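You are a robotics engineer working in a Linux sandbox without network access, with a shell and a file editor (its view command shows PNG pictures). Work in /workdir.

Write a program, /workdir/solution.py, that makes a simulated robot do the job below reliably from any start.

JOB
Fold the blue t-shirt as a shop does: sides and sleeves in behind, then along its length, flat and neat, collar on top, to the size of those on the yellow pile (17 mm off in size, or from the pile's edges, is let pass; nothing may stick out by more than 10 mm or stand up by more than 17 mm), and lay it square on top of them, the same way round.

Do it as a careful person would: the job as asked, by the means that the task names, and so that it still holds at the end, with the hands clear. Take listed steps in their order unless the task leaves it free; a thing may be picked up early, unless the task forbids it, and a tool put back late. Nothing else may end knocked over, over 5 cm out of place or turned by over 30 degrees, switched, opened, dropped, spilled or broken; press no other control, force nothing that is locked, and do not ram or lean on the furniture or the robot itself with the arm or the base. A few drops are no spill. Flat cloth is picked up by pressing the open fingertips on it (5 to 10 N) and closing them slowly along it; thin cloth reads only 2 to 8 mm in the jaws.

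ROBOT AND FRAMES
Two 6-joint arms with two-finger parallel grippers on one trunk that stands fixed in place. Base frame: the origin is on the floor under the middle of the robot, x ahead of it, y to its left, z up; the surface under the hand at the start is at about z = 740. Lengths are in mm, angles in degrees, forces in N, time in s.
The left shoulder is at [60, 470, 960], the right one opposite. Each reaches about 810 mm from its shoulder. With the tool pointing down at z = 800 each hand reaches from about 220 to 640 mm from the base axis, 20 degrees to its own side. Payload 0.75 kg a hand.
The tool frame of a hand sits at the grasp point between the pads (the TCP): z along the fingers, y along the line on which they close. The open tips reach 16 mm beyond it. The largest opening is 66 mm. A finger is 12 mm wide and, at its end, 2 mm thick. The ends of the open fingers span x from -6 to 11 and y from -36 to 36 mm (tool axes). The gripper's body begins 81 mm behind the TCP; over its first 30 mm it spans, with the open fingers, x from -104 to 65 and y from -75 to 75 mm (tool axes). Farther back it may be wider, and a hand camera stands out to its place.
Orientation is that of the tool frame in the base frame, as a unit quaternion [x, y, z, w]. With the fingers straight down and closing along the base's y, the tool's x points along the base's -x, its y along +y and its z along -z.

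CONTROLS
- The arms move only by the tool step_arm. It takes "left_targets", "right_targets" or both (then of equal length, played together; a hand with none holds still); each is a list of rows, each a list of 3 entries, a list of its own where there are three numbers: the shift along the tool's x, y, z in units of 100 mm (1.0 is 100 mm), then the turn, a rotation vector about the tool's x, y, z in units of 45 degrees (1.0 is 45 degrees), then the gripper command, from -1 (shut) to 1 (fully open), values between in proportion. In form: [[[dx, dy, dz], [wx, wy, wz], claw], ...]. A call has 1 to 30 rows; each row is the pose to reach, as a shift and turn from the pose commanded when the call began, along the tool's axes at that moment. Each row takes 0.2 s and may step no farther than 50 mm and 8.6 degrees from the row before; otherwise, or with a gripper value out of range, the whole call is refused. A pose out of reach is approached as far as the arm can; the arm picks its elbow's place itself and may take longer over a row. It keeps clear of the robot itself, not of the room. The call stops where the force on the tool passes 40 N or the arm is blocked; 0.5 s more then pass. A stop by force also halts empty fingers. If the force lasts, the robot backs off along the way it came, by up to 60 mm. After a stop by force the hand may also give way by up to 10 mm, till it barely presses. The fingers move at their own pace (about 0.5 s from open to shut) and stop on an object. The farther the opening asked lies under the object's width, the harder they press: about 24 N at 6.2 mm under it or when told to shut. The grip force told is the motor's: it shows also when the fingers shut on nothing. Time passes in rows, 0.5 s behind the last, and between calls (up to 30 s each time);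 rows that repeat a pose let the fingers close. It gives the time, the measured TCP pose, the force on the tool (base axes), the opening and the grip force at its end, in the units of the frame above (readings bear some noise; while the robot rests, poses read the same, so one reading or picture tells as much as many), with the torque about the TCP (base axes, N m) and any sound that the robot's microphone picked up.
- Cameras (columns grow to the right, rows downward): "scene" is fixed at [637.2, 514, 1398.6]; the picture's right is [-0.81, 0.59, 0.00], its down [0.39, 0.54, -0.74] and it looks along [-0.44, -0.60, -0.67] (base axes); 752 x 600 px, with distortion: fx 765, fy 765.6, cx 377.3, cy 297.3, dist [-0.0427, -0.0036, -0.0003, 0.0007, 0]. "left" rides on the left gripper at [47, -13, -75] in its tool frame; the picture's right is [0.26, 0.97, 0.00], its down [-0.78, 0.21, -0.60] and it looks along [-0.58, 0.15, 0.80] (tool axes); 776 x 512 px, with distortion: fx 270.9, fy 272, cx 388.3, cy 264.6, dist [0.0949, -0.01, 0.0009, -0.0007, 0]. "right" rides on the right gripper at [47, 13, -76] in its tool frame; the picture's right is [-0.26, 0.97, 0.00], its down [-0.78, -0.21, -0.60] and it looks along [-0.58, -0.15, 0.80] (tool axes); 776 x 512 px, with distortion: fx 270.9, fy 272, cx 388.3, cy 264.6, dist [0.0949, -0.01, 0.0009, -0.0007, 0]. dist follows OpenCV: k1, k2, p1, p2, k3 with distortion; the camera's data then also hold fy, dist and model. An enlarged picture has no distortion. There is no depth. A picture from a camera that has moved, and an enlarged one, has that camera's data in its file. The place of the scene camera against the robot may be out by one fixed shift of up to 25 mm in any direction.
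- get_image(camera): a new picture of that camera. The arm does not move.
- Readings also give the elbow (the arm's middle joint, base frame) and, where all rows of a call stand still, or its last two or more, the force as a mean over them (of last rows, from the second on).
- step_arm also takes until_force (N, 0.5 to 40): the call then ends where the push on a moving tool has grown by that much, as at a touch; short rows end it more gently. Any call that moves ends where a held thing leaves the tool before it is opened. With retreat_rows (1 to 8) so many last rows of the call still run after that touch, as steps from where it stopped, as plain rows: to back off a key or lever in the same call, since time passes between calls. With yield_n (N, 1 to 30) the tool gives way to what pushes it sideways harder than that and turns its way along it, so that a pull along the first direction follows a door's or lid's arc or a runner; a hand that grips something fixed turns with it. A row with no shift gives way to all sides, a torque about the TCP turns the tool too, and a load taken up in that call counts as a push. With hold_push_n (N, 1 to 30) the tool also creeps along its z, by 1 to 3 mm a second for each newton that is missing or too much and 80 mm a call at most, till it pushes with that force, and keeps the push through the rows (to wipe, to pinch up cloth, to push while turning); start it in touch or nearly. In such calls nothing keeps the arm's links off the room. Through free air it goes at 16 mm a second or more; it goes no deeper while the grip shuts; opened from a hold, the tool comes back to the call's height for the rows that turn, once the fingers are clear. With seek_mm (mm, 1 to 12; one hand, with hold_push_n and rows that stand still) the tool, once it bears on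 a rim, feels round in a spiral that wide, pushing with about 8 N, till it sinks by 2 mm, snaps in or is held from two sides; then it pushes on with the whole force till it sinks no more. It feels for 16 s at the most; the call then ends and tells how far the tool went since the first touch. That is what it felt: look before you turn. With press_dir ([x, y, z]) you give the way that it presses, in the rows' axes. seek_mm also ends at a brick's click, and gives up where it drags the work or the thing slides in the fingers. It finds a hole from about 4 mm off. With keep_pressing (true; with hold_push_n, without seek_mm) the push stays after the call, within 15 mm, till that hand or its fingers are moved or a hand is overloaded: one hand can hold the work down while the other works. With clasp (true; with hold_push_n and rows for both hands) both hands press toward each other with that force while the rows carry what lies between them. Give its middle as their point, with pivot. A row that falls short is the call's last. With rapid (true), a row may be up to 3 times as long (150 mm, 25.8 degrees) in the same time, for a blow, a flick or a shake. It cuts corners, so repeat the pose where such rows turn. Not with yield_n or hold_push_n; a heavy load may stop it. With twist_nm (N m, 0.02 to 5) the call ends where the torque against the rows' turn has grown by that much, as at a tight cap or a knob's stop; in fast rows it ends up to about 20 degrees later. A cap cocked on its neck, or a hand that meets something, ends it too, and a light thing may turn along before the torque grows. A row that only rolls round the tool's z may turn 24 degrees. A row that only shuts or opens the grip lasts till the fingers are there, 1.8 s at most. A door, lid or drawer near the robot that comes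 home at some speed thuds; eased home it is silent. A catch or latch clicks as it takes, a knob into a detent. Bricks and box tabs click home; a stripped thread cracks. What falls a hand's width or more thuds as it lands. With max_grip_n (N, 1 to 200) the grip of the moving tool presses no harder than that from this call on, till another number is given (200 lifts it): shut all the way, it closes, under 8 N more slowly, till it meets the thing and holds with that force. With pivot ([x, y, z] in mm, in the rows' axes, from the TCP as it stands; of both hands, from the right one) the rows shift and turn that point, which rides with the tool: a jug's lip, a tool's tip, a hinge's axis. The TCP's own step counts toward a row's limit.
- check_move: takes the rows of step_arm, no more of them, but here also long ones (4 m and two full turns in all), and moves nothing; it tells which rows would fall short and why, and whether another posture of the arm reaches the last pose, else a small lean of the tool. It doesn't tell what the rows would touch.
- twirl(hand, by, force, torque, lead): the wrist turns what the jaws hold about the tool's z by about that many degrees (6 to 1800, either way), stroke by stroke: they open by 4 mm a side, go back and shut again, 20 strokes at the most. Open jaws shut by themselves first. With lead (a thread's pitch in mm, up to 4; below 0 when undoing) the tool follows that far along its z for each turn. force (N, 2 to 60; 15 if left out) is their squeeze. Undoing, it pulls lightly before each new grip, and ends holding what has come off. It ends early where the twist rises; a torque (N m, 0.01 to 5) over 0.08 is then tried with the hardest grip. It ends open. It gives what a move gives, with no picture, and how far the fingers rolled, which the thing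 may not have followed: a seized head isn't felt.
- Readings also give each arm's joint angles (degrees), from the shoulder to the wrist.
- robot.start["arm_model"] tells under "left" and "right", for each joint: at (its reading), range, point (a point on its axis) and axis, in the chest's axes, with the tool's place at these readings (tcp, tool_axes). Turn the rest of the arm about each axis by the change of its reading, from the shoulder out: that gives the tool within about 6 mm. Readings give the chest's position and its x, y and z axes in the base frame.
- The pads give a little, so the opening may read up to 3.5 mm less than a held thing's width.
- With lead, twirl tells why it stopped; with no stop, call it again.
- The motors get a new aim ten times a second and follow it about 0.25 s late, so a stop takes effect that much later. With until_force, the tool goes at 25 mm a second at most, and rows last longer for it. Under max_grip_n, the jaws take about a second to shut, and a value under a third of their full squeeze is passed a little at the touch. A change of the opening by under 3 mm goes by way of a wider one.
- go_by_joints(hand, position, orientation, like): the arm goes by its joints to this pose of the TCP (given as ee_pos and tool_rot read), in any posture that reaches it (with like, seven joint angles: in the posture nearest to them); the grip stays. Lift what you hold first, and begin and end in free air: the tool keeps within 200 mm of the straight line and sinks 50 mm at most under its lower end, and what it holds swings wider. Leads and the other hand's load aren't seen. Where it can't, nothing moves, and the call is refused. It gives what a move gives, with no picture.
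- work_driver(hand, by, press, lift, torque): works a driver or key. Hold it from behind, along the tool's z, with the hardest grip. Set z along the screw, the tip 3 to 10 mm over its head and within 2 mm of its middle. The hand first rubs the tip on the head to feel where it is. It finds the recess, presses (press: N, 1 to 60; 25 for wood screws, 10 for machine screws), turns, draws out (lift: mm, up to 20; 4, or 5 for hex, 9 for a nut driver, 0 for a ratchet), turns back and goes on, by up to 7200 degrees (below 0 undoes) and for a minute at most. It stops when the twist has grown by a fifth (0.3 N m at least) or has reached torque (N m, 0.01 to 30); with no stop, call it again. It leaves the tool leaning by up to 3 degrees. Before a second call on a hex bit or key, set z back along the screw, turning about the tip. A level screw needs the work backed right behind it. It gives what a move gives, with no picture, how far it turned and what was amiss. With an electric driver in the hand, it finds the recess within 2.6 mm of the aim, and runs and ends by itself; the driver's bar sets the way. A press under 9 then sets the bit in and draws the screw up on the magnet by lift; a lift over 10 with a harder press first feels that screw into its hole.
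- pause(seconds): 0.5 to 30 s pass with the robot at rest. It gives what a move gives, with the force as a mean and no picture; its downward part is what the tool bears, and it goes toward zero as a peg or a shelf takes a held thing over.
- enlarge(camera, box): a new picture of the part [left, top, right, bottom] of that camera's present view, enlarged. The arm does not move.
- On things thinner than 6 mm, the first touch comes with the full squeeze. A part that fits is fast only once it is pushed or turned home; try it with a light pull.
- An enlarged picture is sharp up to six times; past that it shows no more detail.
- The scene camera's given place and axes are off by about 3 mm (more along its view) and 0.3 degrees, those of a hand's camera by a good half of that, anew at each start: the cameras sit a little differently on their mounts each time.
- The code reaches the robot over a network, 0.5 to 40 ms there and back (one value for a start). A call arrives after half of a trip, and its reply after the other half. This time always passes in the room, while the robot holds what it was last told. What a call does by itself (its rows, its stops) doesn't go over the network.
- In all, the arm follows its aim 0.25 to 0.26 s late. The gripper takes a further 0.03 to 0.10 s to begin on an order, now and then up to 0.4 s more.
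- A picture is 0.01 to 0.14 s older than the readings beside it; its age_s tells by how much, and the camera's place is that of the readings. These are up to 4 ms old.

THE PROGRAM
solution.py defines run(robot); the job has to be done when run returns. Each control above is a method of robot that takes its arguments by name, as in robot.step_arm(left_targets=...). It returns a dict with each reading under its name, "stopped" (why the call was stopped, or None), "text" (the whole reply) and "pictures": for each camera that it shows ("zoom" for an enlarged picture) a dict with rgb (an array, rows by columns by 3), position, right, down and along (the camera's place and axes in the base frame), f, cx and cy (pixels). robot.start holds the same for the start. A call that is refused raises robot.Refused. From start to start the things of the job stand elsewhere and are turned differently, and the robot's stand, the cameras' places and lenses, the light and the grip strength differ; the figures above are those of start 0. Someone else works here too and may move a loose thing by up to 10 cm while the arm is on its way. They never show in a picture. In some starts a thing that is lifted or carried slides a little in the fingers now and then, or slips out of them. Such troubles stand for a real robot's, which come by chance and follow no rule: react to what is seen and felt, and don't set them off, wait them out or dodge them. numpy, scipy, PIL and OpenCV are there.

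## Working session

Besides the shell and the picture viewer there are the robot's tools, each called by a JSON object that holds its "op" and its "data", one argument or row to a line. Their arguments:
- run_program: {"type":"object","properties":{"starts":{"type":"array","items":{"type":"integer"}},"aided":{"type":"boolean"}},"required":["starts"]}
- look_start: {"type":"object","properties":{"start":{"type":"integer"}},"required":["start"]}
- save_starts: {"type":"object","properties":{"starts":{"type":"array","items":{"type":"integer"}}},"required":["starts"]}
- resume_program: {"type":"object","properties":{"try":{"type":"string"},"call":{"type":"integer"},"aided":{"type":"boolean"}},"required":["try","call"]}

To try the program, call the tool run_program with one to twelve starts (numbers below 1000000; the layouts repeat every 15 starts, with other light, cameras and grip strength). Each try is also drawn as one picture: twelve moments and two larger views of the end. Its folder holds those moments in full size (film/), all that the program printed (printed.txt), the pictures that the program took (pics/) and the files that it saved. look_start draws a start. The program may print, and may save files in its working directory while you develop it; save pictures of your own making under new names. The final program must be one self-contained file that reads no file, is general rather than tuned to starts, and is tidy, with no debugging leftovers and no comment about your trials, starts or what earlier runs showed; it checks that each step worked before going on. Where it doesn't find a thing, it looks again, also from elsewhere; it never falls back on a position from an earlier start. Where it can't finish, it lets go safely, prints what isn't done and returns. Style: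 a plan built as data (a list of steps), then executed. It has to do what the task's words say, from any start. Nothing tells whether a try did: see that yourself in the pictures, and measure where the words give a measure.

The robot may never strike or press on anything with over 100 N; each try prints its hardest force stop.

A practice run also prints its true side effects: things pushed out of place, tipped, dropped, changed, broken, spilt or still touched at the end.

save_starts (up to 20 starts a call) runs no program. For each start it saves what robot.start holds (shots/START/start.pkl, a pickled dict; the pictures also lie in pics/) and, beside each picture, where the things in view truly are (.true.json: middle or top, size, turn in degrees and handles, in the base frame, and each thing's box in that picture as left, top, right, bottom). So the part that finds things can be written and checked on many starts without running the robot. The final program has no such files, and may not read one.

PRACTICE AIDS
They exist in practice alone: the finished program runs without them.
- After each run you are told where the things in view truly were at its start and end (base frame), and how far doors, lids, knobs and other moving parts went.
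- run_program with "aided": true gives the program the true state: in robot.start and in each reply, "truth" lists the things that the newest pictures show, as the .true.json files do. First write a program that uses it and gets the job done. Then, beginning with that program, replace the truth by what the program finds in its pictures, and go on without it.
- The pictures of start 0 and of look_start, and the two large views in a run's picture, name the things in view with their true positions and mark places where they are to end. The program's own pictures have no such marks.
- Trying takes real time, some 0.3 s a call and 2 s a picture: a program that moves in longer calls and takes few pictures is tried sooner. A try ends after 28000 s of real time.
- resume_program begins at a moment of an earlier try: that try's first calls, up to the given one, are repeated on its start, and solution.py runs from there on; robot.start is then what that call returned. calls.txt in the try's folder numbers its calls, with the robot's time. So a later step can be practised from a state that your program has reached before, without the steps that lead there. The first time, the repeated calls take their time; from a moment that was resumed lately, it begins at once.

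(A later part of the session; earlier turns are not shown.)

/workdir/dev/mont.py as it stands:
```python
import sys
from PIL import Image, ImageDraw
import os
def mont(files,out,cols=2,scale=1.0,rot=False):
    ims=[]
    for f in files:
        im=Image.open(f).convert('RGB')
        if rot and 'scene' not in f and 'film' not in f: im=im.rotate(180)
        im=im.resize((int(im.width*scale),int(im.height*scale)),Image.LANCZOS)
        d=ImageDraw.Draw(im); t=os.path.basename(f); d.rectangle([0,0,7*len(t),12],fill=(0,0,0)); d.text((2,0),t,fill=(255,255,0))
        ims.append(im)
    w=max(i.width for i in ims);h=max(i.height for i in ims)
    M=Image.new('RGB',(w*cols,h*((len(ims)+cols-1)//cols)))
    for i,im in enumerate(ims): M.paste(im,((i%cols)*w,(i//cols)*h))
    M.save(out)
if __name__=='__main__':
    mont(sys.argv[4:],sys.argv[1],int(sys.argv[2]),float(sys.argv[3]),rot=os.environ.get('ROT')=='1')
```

View /workdir/view/a.png

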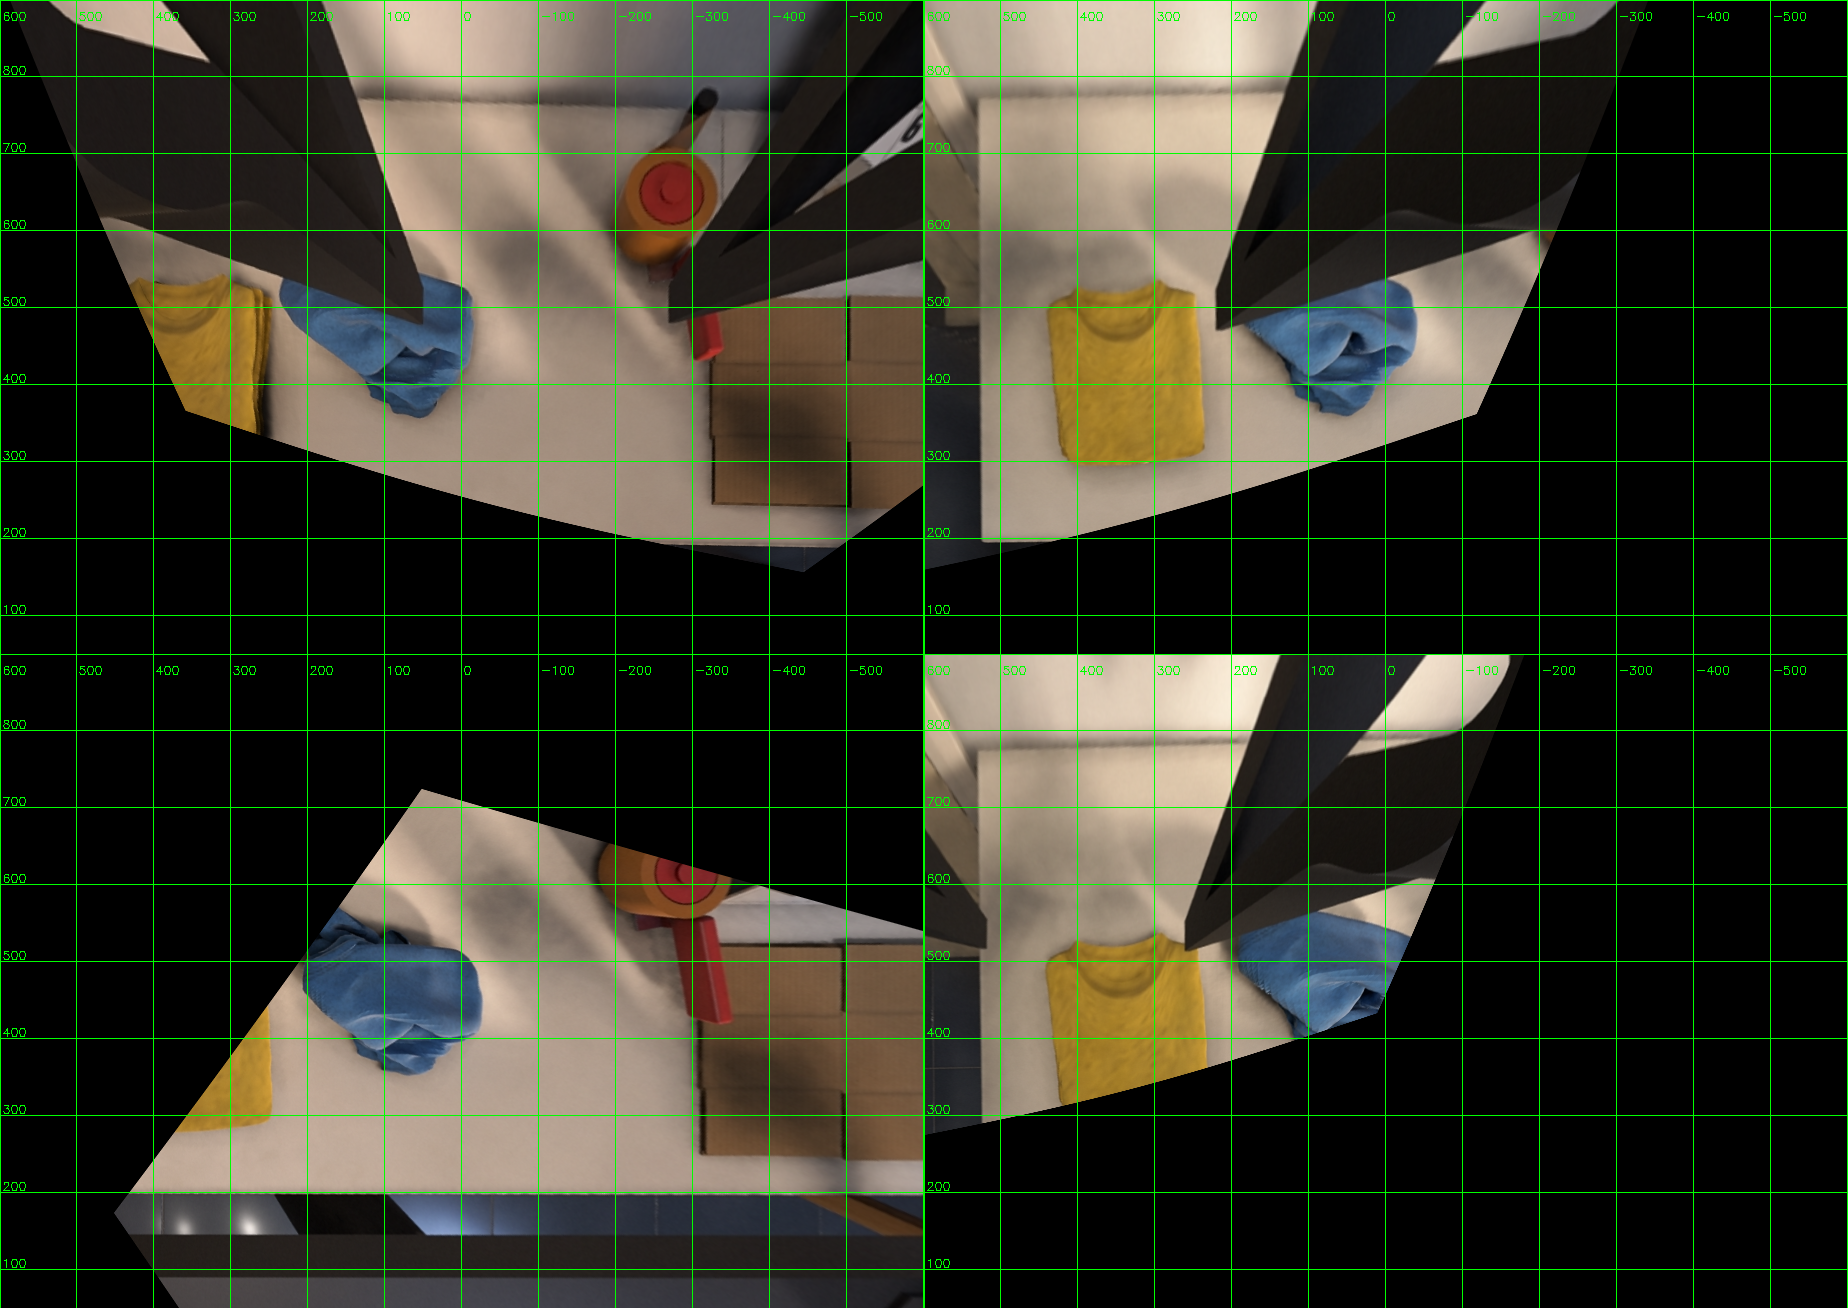

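```bash
cd /workdir; cat > dev/base.py <<'EOF'
import numpy as np, time, pickle, json, cv2
from scipy.spatial.transform import Rotation as Rot, Slerp

HANDS=('left','right')
SH={'left':np.array([60.,470,960]),'right':np.array([60.,-470,960])}
DOWN = np.array([[-1.,0,0],[0,1,0],[0,0,-1]])
TZ=740.
def other(h): return 'left' if h=='right' else 'right'
def unit(v):
    v=np.array(v,float); return v/np.linalg.norm(v)
def tool(yaw=0, lean=0, toward=None):
    "fingers down, turned by yaw, then leaned so that the tips point towards the bearing"
    t=np.radians(yaw if toward is None else toward)
    return Rot.from_rotvec(np.radians(lean)*np.array([np.sin(t),-np.cos(t),0])).as_matrix()@Rot.from_euler('z',yaw,degrees=True).as_matrix() @ DOWN
def bearing(h,p): return np.degrees(np.arctan2(p[1]-SH[h][1],p[0]-SH[h][0]))
def ik(h,p,R):
    w=np.asarray(p)-199.7*R[:,2]-SH[h]; d=np.linalg.norm(w); a,b=305.9,300.
    b0=np.arctan2(w[1],w[0]); el=np.arctan2(w[2],np.hypot(w[0],w[1]))
    dd=min(d,a+b-0.01)
    up=el+np.arccos(np.clip((a*a+dd*dd-b*b)/(2*a*dd),-1,1)); bend=np.pi-np.arccos(np.clip((a*a+b*b-dd*dd)/(2*a*b),-1,1))
    F=Rot.from_euler('ZY',[b0,-(up-bend)]).as_matrix()
    M=F.T@np.c_[R[:,2],R[:,1],-R[:,0]]
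    e=Rot.from_matrix(M).as_euler('XYX',degrees=True)
    return d,np.array([np.degrees(b0),90-np.degrees(up)-11.3,np.degrees(bend)+11.3,*e])
def ok(h,p,R):
    d,q=ik(h,p,R)
    return d<598 and q[2]<165 and -100<q[1]<68 and 8<q[4]<122 and abs(q[3])<165 and abs(q[5])<168
def reach_tool(h,p,yaw=None,lo=0,hi=100):
    b=bearing(h,p)
    for lean in np.arange(lo,hi,2.):
        R=tool(b if yaw is None else yaw,lean,b)
        if ok(h,p,R): return R
    raise RuntimeError(f'no reach {h} {p}')

class Bot:
    def __init__(s, robot, verbose=True):
        s.r=robot; st=robot.start; s.last=st; s.v=verbose; s.truth=None; s.t0=time.time()
        s.cmd={h:(np.array(st[h+'_ee_pos']), Rot.from_quat(st[h+'_tool_rot']).as_matrix()) for h in HANDS}
        s.g={h:(1. if st[h+'_width']>60 else -1. if st[h+'_grip_force']>10 else st[h+'_width']/33-1) for h in HANDS}
        s.note(st)
    def note(s,o):
        for t in o.get('truth',[]) if isinstance(o.get('truth'),list) else (o.get('truth') or {}).get('things',[]):
            if t['name'].startswith('blue'): s.truth=t
    def pos(s,h): return np.array(s.last[h+'_ee_pos'])
    def rot(s,h): return Rot.from_quat(s.last[h+'_tool_rot']).as_matrix()
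    def look(s,cam):
        o=s.r.get_image(camera=cam); s.note(o)
        if s.truth and s.v: print('   look',cam,'call',s.r._n,{k:s.truth[k] for k in ('own_corners','neck','lies_open','top_z')})
        return o['pictures'][cam]
    def play(s,tracks,**kw):
        "tracks: hand -> list of (p,R,g), one per row"
        n=len(next(iter(tracks.values())))
        for i in range(0,n,30):
            args={}
            for h,tr in tracks.items():
                p0,R0=s.cmd[h]
                args[h+'_targets']=[[list(map(float,R0.T@(p-p0)/100)),list(map(float,Rot.from_matrix(R0.T@R).as_rotvec(degrees=True)/45)),float(np.clip(g,-1,1))] for p,R,g in tr[i:i+30]]
            o=s.r.step_arm(**args,**kw); s.last=o
            for h,tr in tracks.items():
                p,R,g=tr[i:i+30][-1]; s.cmd[h]=(np.array(p,float),R); s.g[h]=g
                lost=o['stopped'] or (h+' hand out of reach') in o['text'] or 'hold_push_n' in kw
                if s.v: print('t=%.1f real=%.0f #%d %s cmd %s err %s w %.1f F %s %s'%(o['time'],time.time()-s.t0,s.r._n,h,np.round(p),np.round(s.pos(h)-p,1),o[h+'_width'],o[h+'_ft_force'],kw or ''))
                if lost: s.cmd[h]=(s.pos(h),s.rot(h))
            extra=[l for l in o['text'].split('\n') if not any(k in l for k in ('_ee_pos','_tool_rot','_ft_','_width','_grip_force','_joint angles','_elbow','chest','time:','joints allow'))]
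            if extra and s.v: print('     ',extra, o['stopped'])
            if o['stopped']: break
        return o
    def path(s,ways,speed=200,turn=40,hold=0,**kw):
        "ways: hand -> list of waypoints (p,R,g); None keeps the value"
        cur={h:(*s.cmd[h],s.g[h]) for h in ways}; tr={h:[] for h in ways}
        for k in range(len(next(iter(ways.values())))):
            nxt={}; n=1
            for h in ways:
                w=tuple(ways[h][k])+(None,)*(3-len(ways[h][k]))
                nxt[h]=tuple(c if x is None else x for c,x in zip(cur[h],w)); 
                nxt[h]=(np.array(nxt[h][0],float),)+nxt[h][1:]
                ang=Rot.from_matrix(cur[h][1].T@nxt[h][1]).magnitude()*57.3
                n=max(n,int(np.ceil(max(np.linalg.norm(nxt[h][0]-cur[h][0])/(speed*.2),ang/(turn*.2))-1e-6)))
            for h in ways:
                (p0,R0,g0),(p1,R1,g1)=cur[h],nxt[h]; rv=Rot.from_matrix(R0.T@R1).as_rotvec()
                tr[h]+=[(p0+(p1-p0)*i/n,R0@Rot.from_rotvec(rv*i/n).as_matrix(),g0+(g1-g0)*i/n) for i in range(1,n+1)]
            cur=nxt
        for h in tr: tr[h]+=[tr[h][-1]]*hold
        return s.play(tr,**kw)
    def move(s,h,p=None,R=None,g=None,**kw): return s.path({h:[(p,R,g)]},**kw)
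EOF
cd dev; python3 -c "
from base import *
for h,p,q in [('left',[349.8, 59.6, 1233.8],[0.002, 0.927, 0.005, 0.376]),('right',[304.4, -305.0, 959.0],[-0.621, 0.738, 0.169, 0.202]),('left',[424.1, 347.3, 1016.6],[0.002, 1.0, 0.003, -0.01])]:
    print(ik(h,p,Rot.from_quat(q).as_matrix()))
print(tool(0,30)[:,2],tool(90,30)[:,2])
"
cat > exp2.py <<'EOF'
def pinch(b,h,xy,yaw,opening=50,press=7):
    p=np.array([*xy,TZ+16]); R=reach_tool(h,p,yaw); g=opening/33-1
    b.path({h:[(p+[0,0,120],reach_tool(h,p+[0,0,120],yaw),g),(p+[0,0,25],R)]})
    b.look(h)
    b.move(h,p+[0,0,3],speed=100)
    p0=b.cmd[h][0]
    b.play({h:[(p0,R,g)]*4+[(p0,R,g+(-1-g)*i/8) for i in range(1,9)]},hold_push_n=press,press_dir=list(map(float,R.T@[0,0,-1])))
    b.cmd[h]=(b.pos(h),R)
    b.look(h)
def run(robot):
    b=Bot(robot); print(robot.start['truth'] if 'truth' in robot.start else None)
    c=np.array(b.truth['centre'])
    h='right'; o='left'
    b.path({'left':[([300,330,1050],tool(0),1)],'right':[(c+[0,0,120],reach_tool(h,c+[0,0,120]),0)]})
    b.look('right')
    b.move(h,c+[0,0,15]); b.move(h,g=-1)
    top=np.array([400,-100,1300.])
    b.move(h,top,reach_tool(h,top,lo=60))
    b.look('scene'); b.look('left')
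    for k in range(3):
        C=np.array(b.truth['own_corners']); i=C[:,2].argmin(); L=b.pos(h)[2]-C[i,2]; print('lowest',i,L)
        sg=1 if h=='left' else -1
        p1=np.array([400,c[1]-100-sg*80,TZ+L-10]); p2=p1+[0,sg*170,-150]
        b.path({h:[(p1,reach_tool(h,p1,lo=50)),(p2,reach_tool(h,p2,lo=40))]},speed=150)
        b.look('scene')
        C=np.array(b.truth['own_corners']); d=unit((b.pos(h)-C[i])[:2])
        yaw=np.degrees(np.arctan2(d[1],d[0]))
        pinch(b,o,C[i,:2]+12*d,yaw)
        q=b.cmd[o][0]+[0,0,100]
        b.move(o,q,reach_tool(o,q,yaw))
        b.move(h,g=1); b.look('scene')
        away=np.array([300,sg*330,1050.])
        top=np.array([400,c[1]-100-sg*60,1420.])
        b.path({h:[(away,tool(0))],o:[(top,reach_tool(o,top,lo=70))]})
        h,o=o,h
        b.look('scene'); b.look(o)
EOF
cat base.py exp2.py > ../solution.py
```

```text
(np.float64(605.2709490266207), array([-69.90806494,  32.55878897,  16.52237743,  43.42339683,
       107.131843  , -47.3235838 ]))
(np.float64(291.36237343639453), array([ 16.00569787, -17.47876391, 133.82473124,  34.16983235,
        54.41428197, -82.18346793]))
(np.float64(465.3076238945388), array([-1.86041516e+01,  5.91747397e+00,  9.09622358e+01, -3.75573225e-02,
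        8.43160327e+01, -1.83708590e+01]))
[ 0.5        0.        -0.8660254] [ 3.06161700e-17  5.00000000e-01 -8.66025404e-01]
```

{"op": "run_program", "data": {
  "starts": [0,1,7,14],
  "aided": true
}}

```text
start 0: the program crashed; ended at 50 s after 33 calls; force stops 0; side effects: boat tee is still touched; picture: runs/004_start0/film.png
truly, at the start (base frame, mm): blue t-shirt middle [482.0, 110.0, 768.0], its own corners (two of the hem, then the upper outer ends) [[515.0, 40.0, 742.0], [441.0, 100.0, 741.0], [560.0, 149.0, 741.0], [531.0, 112.0, 776.0]], the middle of its top edge [524.0, 123.0, 769.0], 22% lying open; folded yellow t-shirt middle [415.0, 335.0, 771.0], turned -86.0 degrees; folded yellow t-shirt middle [428.0, 342.0, 750.0], turned -89.0 degrees; red tape gun middle [589.0, -256.0, 769.0], turned 10.0 degrees; brown carton left bottom flap middle [305.0, -405.0, 749.0], turned to 0.0 degrees (shut 90.0, open 0.0); brown carton left wall middle [395.0, -405.0, 749.0], turned to 2.0 degrees (shut 90.0, open 0.0); brown carton left top flap middle [485.0, -405.0, 749.0], turned to 0.0 degrees (shut 90.0, open 0.0)
truly, at the end (base frame, mm): blue t-shirt middle [422.0, -14.0, 1332.0], its own corners (two of the hem, then the upper outer ends) [[411.0, -18.0, 1366.0], [421.0, -42.0, 1308.0], [458.0, 64.0, 1190.0], [458.0, -102.0, 1268.0]], the middle of its top edge [425.0, -5.0, 1243.0], 15% lying open; folded yellow t-shirt middle [415.0, 335.0, 771.0], turned -86.0 degrees; folded yellow t-shirt middle [428.0, 342.0, 750.0], turned -89.0 degrees
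truly, parts that move: brown carton left bottom flap turns from 90 (shut) to 0 (open) degrees: 0 at the start, 0 to 0 on the way, 0 at the end; brown carton left wall turns from 90 (shut) to 0 (open) degrees: 2 at the start, 2 to 2 on the way, 2 at the end; brown carton left top flap turns from 90 (shut) to 0 (open) degrees: 0 at the start, 0 to 0 on the way, 0 at the end; brown carton front bottom flap turns from 90 (shut) to 0 (open) degrees: 0 at the start, 0 to 0 on the way, 0 at the end; brown carton front top flap turns from 90 (shut) to 0 (open) degrees: 0 at the start, 0 to 0 on the way, 0 at the end; brown carton back bottom flap turns from 90 (shut) to 0 (open) degrees: 0 at the start, 0 to 0 on the way, 0 at the end; brown carton back wall turns from 90 (shut) to 0 (open) degrees: 178 at the start, 178 to 178 on the way, 178 at the end; brown carton back top flap turns from 90 (shut) to 0 (open) degrees: 0 at the start, 0 to 0 on the way, 0 at the end
1 #24 right cmd [388. -76. 781.] err [3.9 0.6 8.4] w 49.9 F [1.3, 0.7, 1.5] 
   look right call 25 {'own_corners': [[388.0, -88.0, 742.0], [414.0, 4.0, 744.0], [395.0, 97.0, 952.0], [487.0, -107.0, 741.0]], 'neck': [436.0, 75.0, 777.0], 'lies_open': 0.25, 'top_z': 978.0}
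t=40.8 real=257 #26 right cmd [388. -76. 759.] err [ 3.7  2.2 10.8] w 49.9 F [1.3, 0.5, 3.9] 
t=44.7 real=292 #27 right cmd [388. -76. 759.] err [3.8 5.  5.8] w 8.6 F [0.3, -1.9, 9.3] {'hold_push_n': 7, 'press_dir': [0.0, 0.0, 1.0]}
      ['left_mean force: [2.19, -3.61, -1.59]', 'right_mean force: [-0.38, -0.8, 7.51]'] None
   look right call 28 {'own_corners': [[389.0, -89.0, 741.0], [414.0, 4.0, 745.0], [395.0, 98.0, 952.0], [488.0, -106.0, 741.0]], 'neck': [429.0, 79.0, 775.0], 'lies_open': 0.23, 'top_z': 978.0}
t=45.8 real=303 #29 right cmd [392. -71. 865.] err [ -8.5 -10.7 -25.2] w 8.4 F [-0.4, 0.1, -3.2] 
t=46.7 real=309 #30 left cmd [400. 100. 986.] err [ -6.3   0.4 -12.8] w 66.0 F [2.0, -3.0, -0.9] 
      ['left_mean force: [1.93, -2.49, -0.69]', 'right_mean force: [-0.32, -0.51, -2.92]'] None
   look scene call 31 {'own_corners': [[384.0, -108.0, 785.0], [410.0, -19.0, 745.0], [375.0, 144.0, 747.0], [484.0, -111.0, 741.0]], 'neck': [454.0, 86.0, 744.0], 'lies_open': 0.26, 'top_z': 868.0}
t=50.0 real=332 #32 left cmd [ 300.  330. 1050.] err [-5.2  0.4 -8.6] w 66.0 F [1.2, -1.0, -0.4] 
t=50.0 real=332 #32 right cmd [ 400.  -50. 1420.] err [ -5.6 -10.7 -16.1] w 8.2 F [-2.9, -6.3, -7.6] 
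   look scene call 33 {'own_corners': [[411.0, -18.0, 1366.0], [421.0, -42.0, 1308.0], [458.0, 63.0, 1190.0], [459.0, -102.0, 1268.0]], 'neck': [424.0, -5.0, 1243.0], 'lies_open': 0.15, 'top_z': 1435.0}
   look left call 34 {'own_corners': [[411.0, -18.0, 1366.0], [421.0, -42.0, 1308.0], [458.0, 64.0, 1190.0], [458.0, -102.0, 1268.0]], 'neck': [425.0, -5.0, 1243.0], 'lies_open': 0.15, 'top_z': 1435.0}
lowest 2 213.9000000000001
Traceback (most recent call last):
  File "solution.py", line 109, in run
    b.path({h:[(p1,reach_tool(h,p1,lo=50)),(p2,reach_tool(h,p2,lo=40))]},speed=150)
                                               ~~~~~~~~~~^^^^^^^^^^^^
  File "solution.py", line 33, in reach_tool
    raise RuntimeError(f'no reach {h} {p}')
RuntimeError: no reach right [400.  -80.  793.9]

start 1: the program crashed; ended at 53 s after 33 calls; force stops 0; side effects: boat tee is still touched; picture: runs/004_start1/film.png
truly, at the start (base frame, mm): blue t-shirt middle [435.0, 90.0, 768.0], its own corners (two of the hem, then the upper outer ends) [[467.0, 19.0, 742.0], [394.0, 80.0, 741.0], [513.0, 127.0, 741.0], [485.0, 91.0, 777.0]], the middle of its top edge [477.0, 102.0, 769.0], 22% lying open; folded yellow t-shirt middle [396.0, 341.0, 771.0], turned -99.0 degrees; folded yellow t-shirt middle [406.0, 338.0, 750.0], turned -102.0 degrees; red tape gun middle [589.0, -256.0, 769.0], turned 10.0 degrees; brown carton left bottom flap middle [305.0, -405.0, 749.0], turned to 0.0 degrees (shut 90.0, open 0.0); brown carton left wall middle [395.0, -405.0, 749.0], turned to 2.0 degrees (shut 90.0, open 0.0); brown carton left top flap middle [485.0, -405.0, 749.0], turned to 0.0 degrees (shut 90.0, open 0.0)
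truly, at the end (base frame, mm): blue t-shirt middle [427.0, -48.0, 1315.0], its own corners (two of the hem, then the upper outer ends) [[389.0, -36.0, 1242.0], [424.0, -49.0, 1381.0], [411.0, 17.0, 1186.0], [457.0, -103.0, 1207.0]], the middle of its top edge [464.0, -62.0, 1212.0], 14% lying open; folded yellow t-shirt middle [396.0, 341.0, 771.0], turned -99.0 degrees; folded yellow t-shirt middle [406.0, 338.0, 750.0], turned -102.0 degrees
truly, parts that move: brown carton left bottom flap turns from 90 (shut) to 0 (open) degrees: 0 at the start, 0 to 0 on the way, 0 at the end; brown carton left wall turns from 90 (shut) to 0 (open) degrees: 2 at the start, 2 to 2 on the way, 2 at the end; brown carton left top flap turns from 90 (shut) to 0 (open) degrees: 0 at the start, 0 to 0 on the way, 0 at the end; brown carton front bottom flap turns from 90 (shut) to 0 (open) degrees: 0 at the start, 0 to 0 on the way, 0 at the end; brown carton front top flap turns from 90 (shut) to 0 (open) degrees: 0 at the start, 0 to 0 on the way, 0 at the end; brown carton back bottom flap turns from 90 (shut) to 0 (open) degrees: 0 at the start, 0 to 0 on the way, 0 at the end; brown carton back wall turns from 90 (shut) to 0 (open) degrees: 178 at the start, 178 to 178 on the way, 178 at the end; brown carton back top flap turns from 90 (shut) to 0 (open) degrees: 0 at the start, 0 to 0 on the way, 0 at the end
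64. -90. 781.] err [ 2.   5.3 10.5] w 49.9 F [1.4, 1.2, 2.6] 
   look right call 25 {'own_corners': [[362.0, -102.0, 742.0], [368.0, -23.0, 742.0], [378.0, 67.0, 923.0], [460.0, -140.0, 741.0]], 'neck': [433.0, 19.0, 755.0], 'lies_open': 0.24, 'top_z': 955.0}
t=39.4 real=287 #26 right cmd [364. -90. 759.] err [2.9 6.7 9.6] w 49.9 F [-0.1, 0.1, 3.1] 
t=47.5 real=348 #27 right cmd [364. -90. 759.] err [6.  7.9 2.2] w 7.7 F [-1.6, -1.9, 7.7] {'hold_push_n': 7, 'press_dir': [0.0, 0.0, 1.0]}
      ['left_mean force: [2.25, -3.57, -1.84]', 'right_mean force: [-0.23, -0.88, 8.04]'] None
   look right call 28 {'own_corners': [[357.0, -104.0, 741.0], [365.0, -26.0, 742.0], [378.0, 69.0, 922.0], [460.0, -140.0, 741.0]], 'neck': [423.0, 29.0, 750.0], 'lies_open': 0.22, 'top_z': 952.0}
t=48.7 real=357 #29 right cmd [370. -82. 861.] err [ -9.2 -10.6 -26.7] w 7.3 F [0.4, 0.3, -3.5] 
t=49.9 real=362 #30 left cmd [400.  80. 960.] err [ -3.9   4.2 -13.7] w 65.8 F [2.0, -2.7, -1.4] 
      ['left_mean force: [1.74, -2.57, -1.02]', 'right_mean force: [-0.51, -0.57, -3.39]'] None
   look scene call 31 {'own_corners': [[349.0, -105.0, 742.0], [364.0, -76.0, 774.0], [367.0, 101.0, 746.0], [460.0, -140.0, 741.0]], 'neck': [418.0, 22.0, 742.0], 'lies_open': 0.28, 'top_z': 840.0}
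t=53.3 real=379 #32 left cmd [ 300.  330. 1050.] err [ -7.9   5.  -11.7] w 65.8 F [-0.4, -0.6, -2.5] 
t=53.3 real=379 #32 right cmd [ 400.  -70. 1420.] err [ -8.6 -12.1 -13.3] w 7.0 F [-1.9, -3.8, -5.4] 
   look scene call 33 {'own_corners': [[391.0, -36.0, 1241.0], [424.0, -49.0, 1381.0], [416.0, 21.0, 1185.0], [458.0, -103.0, 1206.0]], 'neck': [467.0, -60.0, 1212.0], 'lies_open': 0.15, 'top_z': 1437.0}
   look left call 34 {'own_corners': [[390.0, -36.0, 1242.0], [424.0, -49.0, 1381.0], [413.0, 18.0, 1186.0], [457.0, -103.0, 1206.0]], 'neck': [465.0, -61.0, 1212.0], 'lies_open': 0.14, 'top_z': 1437.0}
lowest 2 220.70000000000005
Traceback (most recent call last):
  File "solution.py", line 109, in run
    b.path({h:[(p1,reach_tool(h,p1,lo=50)),(p2,reach_tool(h,p2,lo=40))]},speed=150)
                                               ~~~~~~~~~~^^^^^^^^^^^^
  File "solution.py", line 33, in reach_tool
    raise RuntimeError(f'no reach {h} {p}')
RuntimeError: no reach right [ 400.  -100.   800.7]

start 7: the program crashed; ended at 53 s after 33 calls; force stops 0; side effects: boat tee is still touched; picture: runs/004_start7/film.png
truly, at the start (base frame, mm): blue t-shirt middle [423.0, 50.0, 768.0], its own corners (two of the hem, then the upper outer ends) [[493.0, 16.0, 742.0], [396.0, 16.0, 741.0], [459.0, 129.0, 741.0], [460.0, 83.0, 777.0]], the middle of its top edge [447.0, 87.0, 769.0], 22% lying open; folded yellow t-shirt middle [399.0, 338.0, 771.0], turned -90.0 degrees; folded yellow t-shirt middle [409.0, 341.0, 750.0], turned -93.0 degrees; red tape gun middle [539.0, -306.0, 769.0], turned 10.0 degrees
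truly, at the end (base frame, mm): blue t-shirt middle [433.0, -79.0, 1320.0], its own corners (two of the hem, then the upper outer ends) [[410.0, -104.0, 1376.0], [407.0, -75.0, 1371.0], [467.0, 3.0, 1177.0], [446.0, -131.0, 1207.0]], the middle of its top edge [503.0, -76.0, 1257.0], 14% lying open; folded yellow t-shirt middle [399.0, 338.0, 771.0], turned -90.0 degrees; folded yellow t-shirt middle [409.0, 341.0, 750.0], turned -93.0 degrees
truly, parts that move: brown carton left top flap turns from 90 (shut) to 0 (open) degrees: 0 at the start, 0 to 0 on the way, 0 at the end; brown carton left wall turns from 90 (shut) to 0 (open) degrees: 2 at the start, 2 to 2 on the way, 2 at the end; brown carton left bottom flap turns from 90 (shut) to 0 (open) degrees: 0 at the start, 0 to 0 on the way, 0 at the end; brown carton front top flap turns from 90 (shut) to 0 (open) degrees: 0 at the start, 0 to 0 on the way, 0 at the end; brown carton front bottom flap turns from 90 (shut) to 0 (open) degrees: 0 at the start, 0 to 0 on the way, 0 at the end; brown carton back wall turns from 90 (shut) to 0 (open) degrees: 178 at the start, 178 to 178 on the way, 178 at the end; brown carton back bottom flap turns from 90 (shut) to 0 (open) degrees: 0 at the start, 0 to 0 on the way, 0 at the end
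 [377. -97. 781.] err [5.9 3.7 6.8] w 50.0 F [0.7, 0.6, 1.9] 
   look right call 25 {'own_corners': [[376.0, -106.0, 741.0], [385.0, -36.0, 743.0], [390.0, 50.0, 965.0], [476.0, -142.0, 741.0]], 'neck': [429.0, 18.0, 782.0], 'lies_open': 0.25, 'top_z': 984.0}
t=38.7 real=246 #26 right cmd [377. -97. 759.] err [ 7.1  5.5 10. ] w 50.0 F [1.0, 1.1, 4.4] 
t=47.2 real=303 #27 right cmd [377. -97. 759.] err [9.  7.  4.7] w 8.2 F [0.7, -0.6, 9.4] {'hold_push_n': 7, 'press_dir': [0.0, 0.0, 1.0]}
      ['left_mean force: [2.58, -3.28, -2.21]', 'right_mean force: [1.05, 0.19, 8.28]'] None
   look right call 28 {'own_corners': [[386.0, -113.0, 741.0], [386.0, -35.0, 744.0], [390.0, 50.0, 966.0], [475.0, -140.0, 741.0]], 'neck': [426.0, 23.0, 773.0], 'lies_open': 0.22, 'top_z': 979.0}
t=48.3 real=312 #29 right cmd [386. -90. 864.] err [ -8.9  -9.8 -20.8] w 8.0 F [0.7, -0.5, -3.1] 
t=49.4 real=319 #30 left cmd [ 400.   40. 1003.] err [ -8.5   3.  -21.7] w 65.8 F [1.8, -2.6, -1.1] 
      ['left_mean force: [2.3, -2.84, -1.11]', 'right_mean force: [-0.09, -0.25, -2.82]'] None
   look scene call 31 {'own_corners': [[378.0, -124.0, 818.0], [364.0, -98.0, 783.0], [382.0, 103.0, 761.0], [467.0, -140.0, 741.0]], 'neck': [433.0, 29.0, 742.0], 'lies_open': 0.24, 'top_z': 848.0}
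t=52.8 real=340 #32 left cmd [ 300.  330. 1050.] err [ -4.4   1.2 -10. ] w 65.8 F [3.3, -1.9, 1.3] 
t=52.8 real=340 #32 right cmd [ 400. -110. 1420.] err [ -7.9 -10.1 -10.8] w 7.5 F [-3.3, -4.3, -8.1] 
   look scene call 33 {'own_corners': [[410.0, -104.0, 1375.0], [407.0, -75.0, 1370.0], [468.0, 0.0, 1176.0], [446.0, -130.0, 1207.0]], 'neck': [503.0, -75.0, 1257.0], 'lies_open': 0.14, 'top_z': 1430.0}
   look left call 34 {'own_corners': [[410.0, -104.0, 1376.0], [407.0, -75.0, 1371.0], [467.0, 3.0, 1177.0], [446.0, -131.0, 1207.0]], 'neck': [503.0, -76.0, 1257.0], 'lies_open': 0.14, 'top_z': 1430.0}
lowest 2 232.20000000000005
Traceback (most recent call last):
  File "solution.py", line 109, in run
    b.path({h:[(p1,reach_tool(h,p1,lo=50)),(p2,reach_tool(h,p2,lo=40))]},speed=150)
                                               ~~~~~~~~~~^^^^^^^^^^^^
  File "solution.py", line 33, in reach_tool
    raise RuntimeError(f'no reach {h} {p}')
RuntimeError: no reach right [ 400.  -140.   812.2]

start 14: the program ran to its end; ended at 73 s after 46 calls; force stops 0; side effects: boat tee is still touched; picture: runs/004_start14/film.png
truly, at the start (base frame, mm): blue t-shirt middle [447.0, 142.0, 768.0], its own corners (two of the hem, then the upper outer ends) [[498.0, 83.0, 742.0], [410.0, 122.0, 741.0], [512.0, 200.0, 741.0], [495.0, 158.0, 776.0]], the middle of its top edge [485.0, 167.0, 769.0], 22% lying open; folded yellow t-shirt middle [429.0, 345.0, 771.0], turned -98.0 degrees; folded yellow t-shirt middle [439.0, 342.0, 750.0], turned -101.0 degrees; red tape gun middle [589.0, -256.0, 769.0], turned 10.0 degrees; brown carton left bottom flap middle [305.0, -405.0, 749.0], turned to 0.0 degrees (shut 90.0, open 0.0); brown carton left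 wall middle [395.0, -405.0, 749.0], turned to 2.0 degrees (shut 90.0, open 0.0); brown carton left top flap middle [485.0, -405.0, 749.0], turned to 0.0 degrees (shut 90.0, open 0.0)
truly, at the end (base frame, mm): blue t-shirt middle [413.0, 61.0, 1274.0], its own corners (two of the hem, then the upper outer ends) [[457.0, 17.0, 1037.0], [331.0, 41.0, 1210.0], [406.0, 99.0, 1389.0], [435.0, 81.0, 1129.0]], the middle of its top edge [407.0, 95.0, 1320.0], 11% lying open; brown carton left bottom flap middle [305.0, -405.0, 749.0], turned to 0.0 degrees (shut 90.0, open 0.0); brown carton front bottom flap middle [301.0, -440.0, 742.0], turned to 0.0 degrees (shut 90.0, open 0.0); brown carton left wall middle [395.0, -405.0, 749.0], turned to 2.0 degrees (shut 90.0, open 0.0); brown carton middle [395.0, -440.0, 742.0], turned -90.0 degrees; brown carton left top flap middle [485.0, -405.0, 749.0], turned to 0.0 degrees (shut 90.0, open 0.0); brown carton front top flap middle [489.0, -440.0, 742.0], turned to 0.0 degrees (shut 90.0, open 0.0); brown carton back bottom flap middle [301.0, -610.0, 752.0], turned to 0.0 degrees (shut 90.0, open 0.0); brown carton back wall middle [395.0, -610.0, 752.0], turned to 178.0 degrees (shut 90.0, open 0.0); red tape gun middle [589.0, -256.0, 769.0], turned 10.0 degrees; brown carton back top flap middle [489.0, -610.0, 752.0], turned to 0.0 degrees (shut 90.0, open 0.0)
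truly, parts that move: brown carton left bottom flap turns from 90 (shut) to 0 (open) degrees: 0 at the start, 0 to 0 on the way, 0 at the end; brown carton left wall turns from 90 (shut) to 0 (open) degrees: 2 at the start, 2 to 2 on the way, 2 at the end; brown carton left top flap turns from 90 (shut) to 0 (open) degrees: 0 at the start, 0 to 0 on the way, 0 at the end; brown carton front top flap turns from 90 (shut) to 0 (open) degrees: 0 at the start, 0 to 0 on the way, 0 at the end; brown carton front bottom flap turns from 90 (shut) to 0 (open) degrees: 0 at the start, 0 to 0 on the way, 0 at the end; brown carton back wall turns from 90 (shut) to 0 (open) degrees: 178 at the start, 178 to 178 on the way, 178 at the end; brown carton back top flap turns from 90 (shut) to 0 (open) degrees: 0 at the start, 0 to 0 on the way, 0 at the end; brown carton back bottom flap turns from 90 (shut) to 0 (open) degrees: 0 at the start, 0 to 0 on the way, 0 at the end
40.0, 1129.0], [499.0, -62.0, 1129.0]], 'neck': [359.0, 18.0, 1143.0], 'lies_open': 0.13, 'top_z': 1433.0}
   look left call 34 {'own_corners': [[381.0, -33.0, 1250.0], [395.0, -21.0, 1291.0], [426.0, 40.0, 1129.0], [499.0, -62.0, 1129.0]], 'neck': [359.0, 18.0, 1143.0], 'lies_open': 0.13, 'top_z': 1433.0}
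lowest 2 275.0
t=53.7 real=344 #35 right cmd [400. -48. 855.] err [ -6.9  -5.3 -20.2] w 4.1 F [3.3, 3.7, -2.2] 
   look scene call 36 {'own_corners': [[328.0, 9.0, 754.0], [391.0, 46.0, 750.0], [422.0, 182.0, 741.0], [467.0, 61.0, 741.0]], 'neck': [354.0, 156.0, 747.0], 'lies_open': 0.22, 'top_z': 853.0}
t=57.4 real=365 #37 left cmd [421. 170. 781.] err [-0.5  2.7 -3.5] w 49.9 F [0.4, -1.5, 1.5] 
   look left call 38 {'own_corners': [[328.0, 10.0, 754.0], [391.0, 46.0, 750.0], [422.0, 182.0, 741.0], [467.0, 61.0, 741.0]], 'neck': [353.0, 153.0, 749.0], 'lies_open': 0.22, 'top_z': 853.0}
t=58.4 real=371 #39 left cmd [421. 170. 759.] err [1.4 1.7 2.1] w 49.6 F [-1.7, 2.5, 10.8] 
t=67.5 real=431 #40 left cmd [421. 170. 759.] err [2.2 0.7 1.7] w 8.5 F [-0.7, 1.8, 8.1] {'hold_push_n': 7, 'press_dir': [0.0, 0.0, 1.0]}
      ['left_mean force: [-0.99, 0.99, 8.64]', 'right_mean force: [1.71, 3.12, -2.19]'] None
   look left call 41 {'own_corners': [[328.0, 10.0, 754.0], [391.0, 45.0, 751.0], [425.0, 180.0, 750.0], [467.0, 61.0, 741.0]], 'neck': [358.0, 165.0, 751.0], 'lies_open': 0.22, 'top_z': 854.0}
t=68.6 real=440 #42 left cmd [423. 171. 861.] err [ -9.    7.5 -22. ] w 8.0 F [-0.5, 0.1, -2.9] 
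t=69.7 real=447 #43 right cmd [400. -48. 855.] err [ -7.3  -6.5 -19.5] w 66.0 F [0.4, 2.6, -1.5] 
      ['left_mean force: [-0.02, 0.14, -3.3]', 'right_mean force: [1.01, 1.92, -1.69]'] None
   look scene call 44 {'own_corners': [[323.0, 2.0, 760.0], [389.0, 51.0, 749.0], [417.0, 189.0, 829.0], [466.0, 61.0, 741.0]], 'neck': [377.0, 191.0, 758.0], 'lies_open': 0.24, 'top_z': 858.0}
t=73.3 real=467 #45 right cmd [ 300. -330. 1050.] err [ -9.2  -5.8 -18.4] w 66.0 F [0.0, 0.9, -2.7] 
t=73.3 real=467 #45 left cmd [ 400.  102. 1420.] err [ -7.7   4.5 -15. ] w 7.8 F [-3.4, 3.7, -7.7] 
   look scene call 46 {'own_corners': [[457.0, 17.0, 1037.0], [331.0, 41.0, 1210.0], [406.0, 99.0, 1389.0], [435.0, 81.0, 1129.0]], 'neck': [406.0, 95.0, 1320.0], 'lies_open': 0.11, 'top_z': 1416.0}
   look right call 47 {'own_corners': [[457.0, 17.0, 1037.0], [331.0, 41.0, 1210.0], [406.0, 99.0, 1389.0], [435.0, 81.0, 1129.0]], 'neck': [407.0, 95.0, 1320.0], 'lies_open': 0.11, 'top_z': 1416.0}
```

```bash
cd /workdir; P=runs/004_start14/pics; ls $P | grep png | tr '\n' ' '; ROT=1 python3 dev/mont.py view/a.png 4 0.64 $(ls $P/*.png | tail -n +4)
```

```text
000_left.png 000_right.png 000_scene.png 002_right.png 007_scene.png 008_left.png 010_scene.png 012_left.png 016_left.png 019_scene.png 021_scene.png 022_right.png 024_scene.png 026_right.png 030_right.png 033_scene.png 035_scene.png 036_left.png 039_scene.png 041_left.png 045_left.png 048_scene.png 050_scene.png 051_right.png 
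```

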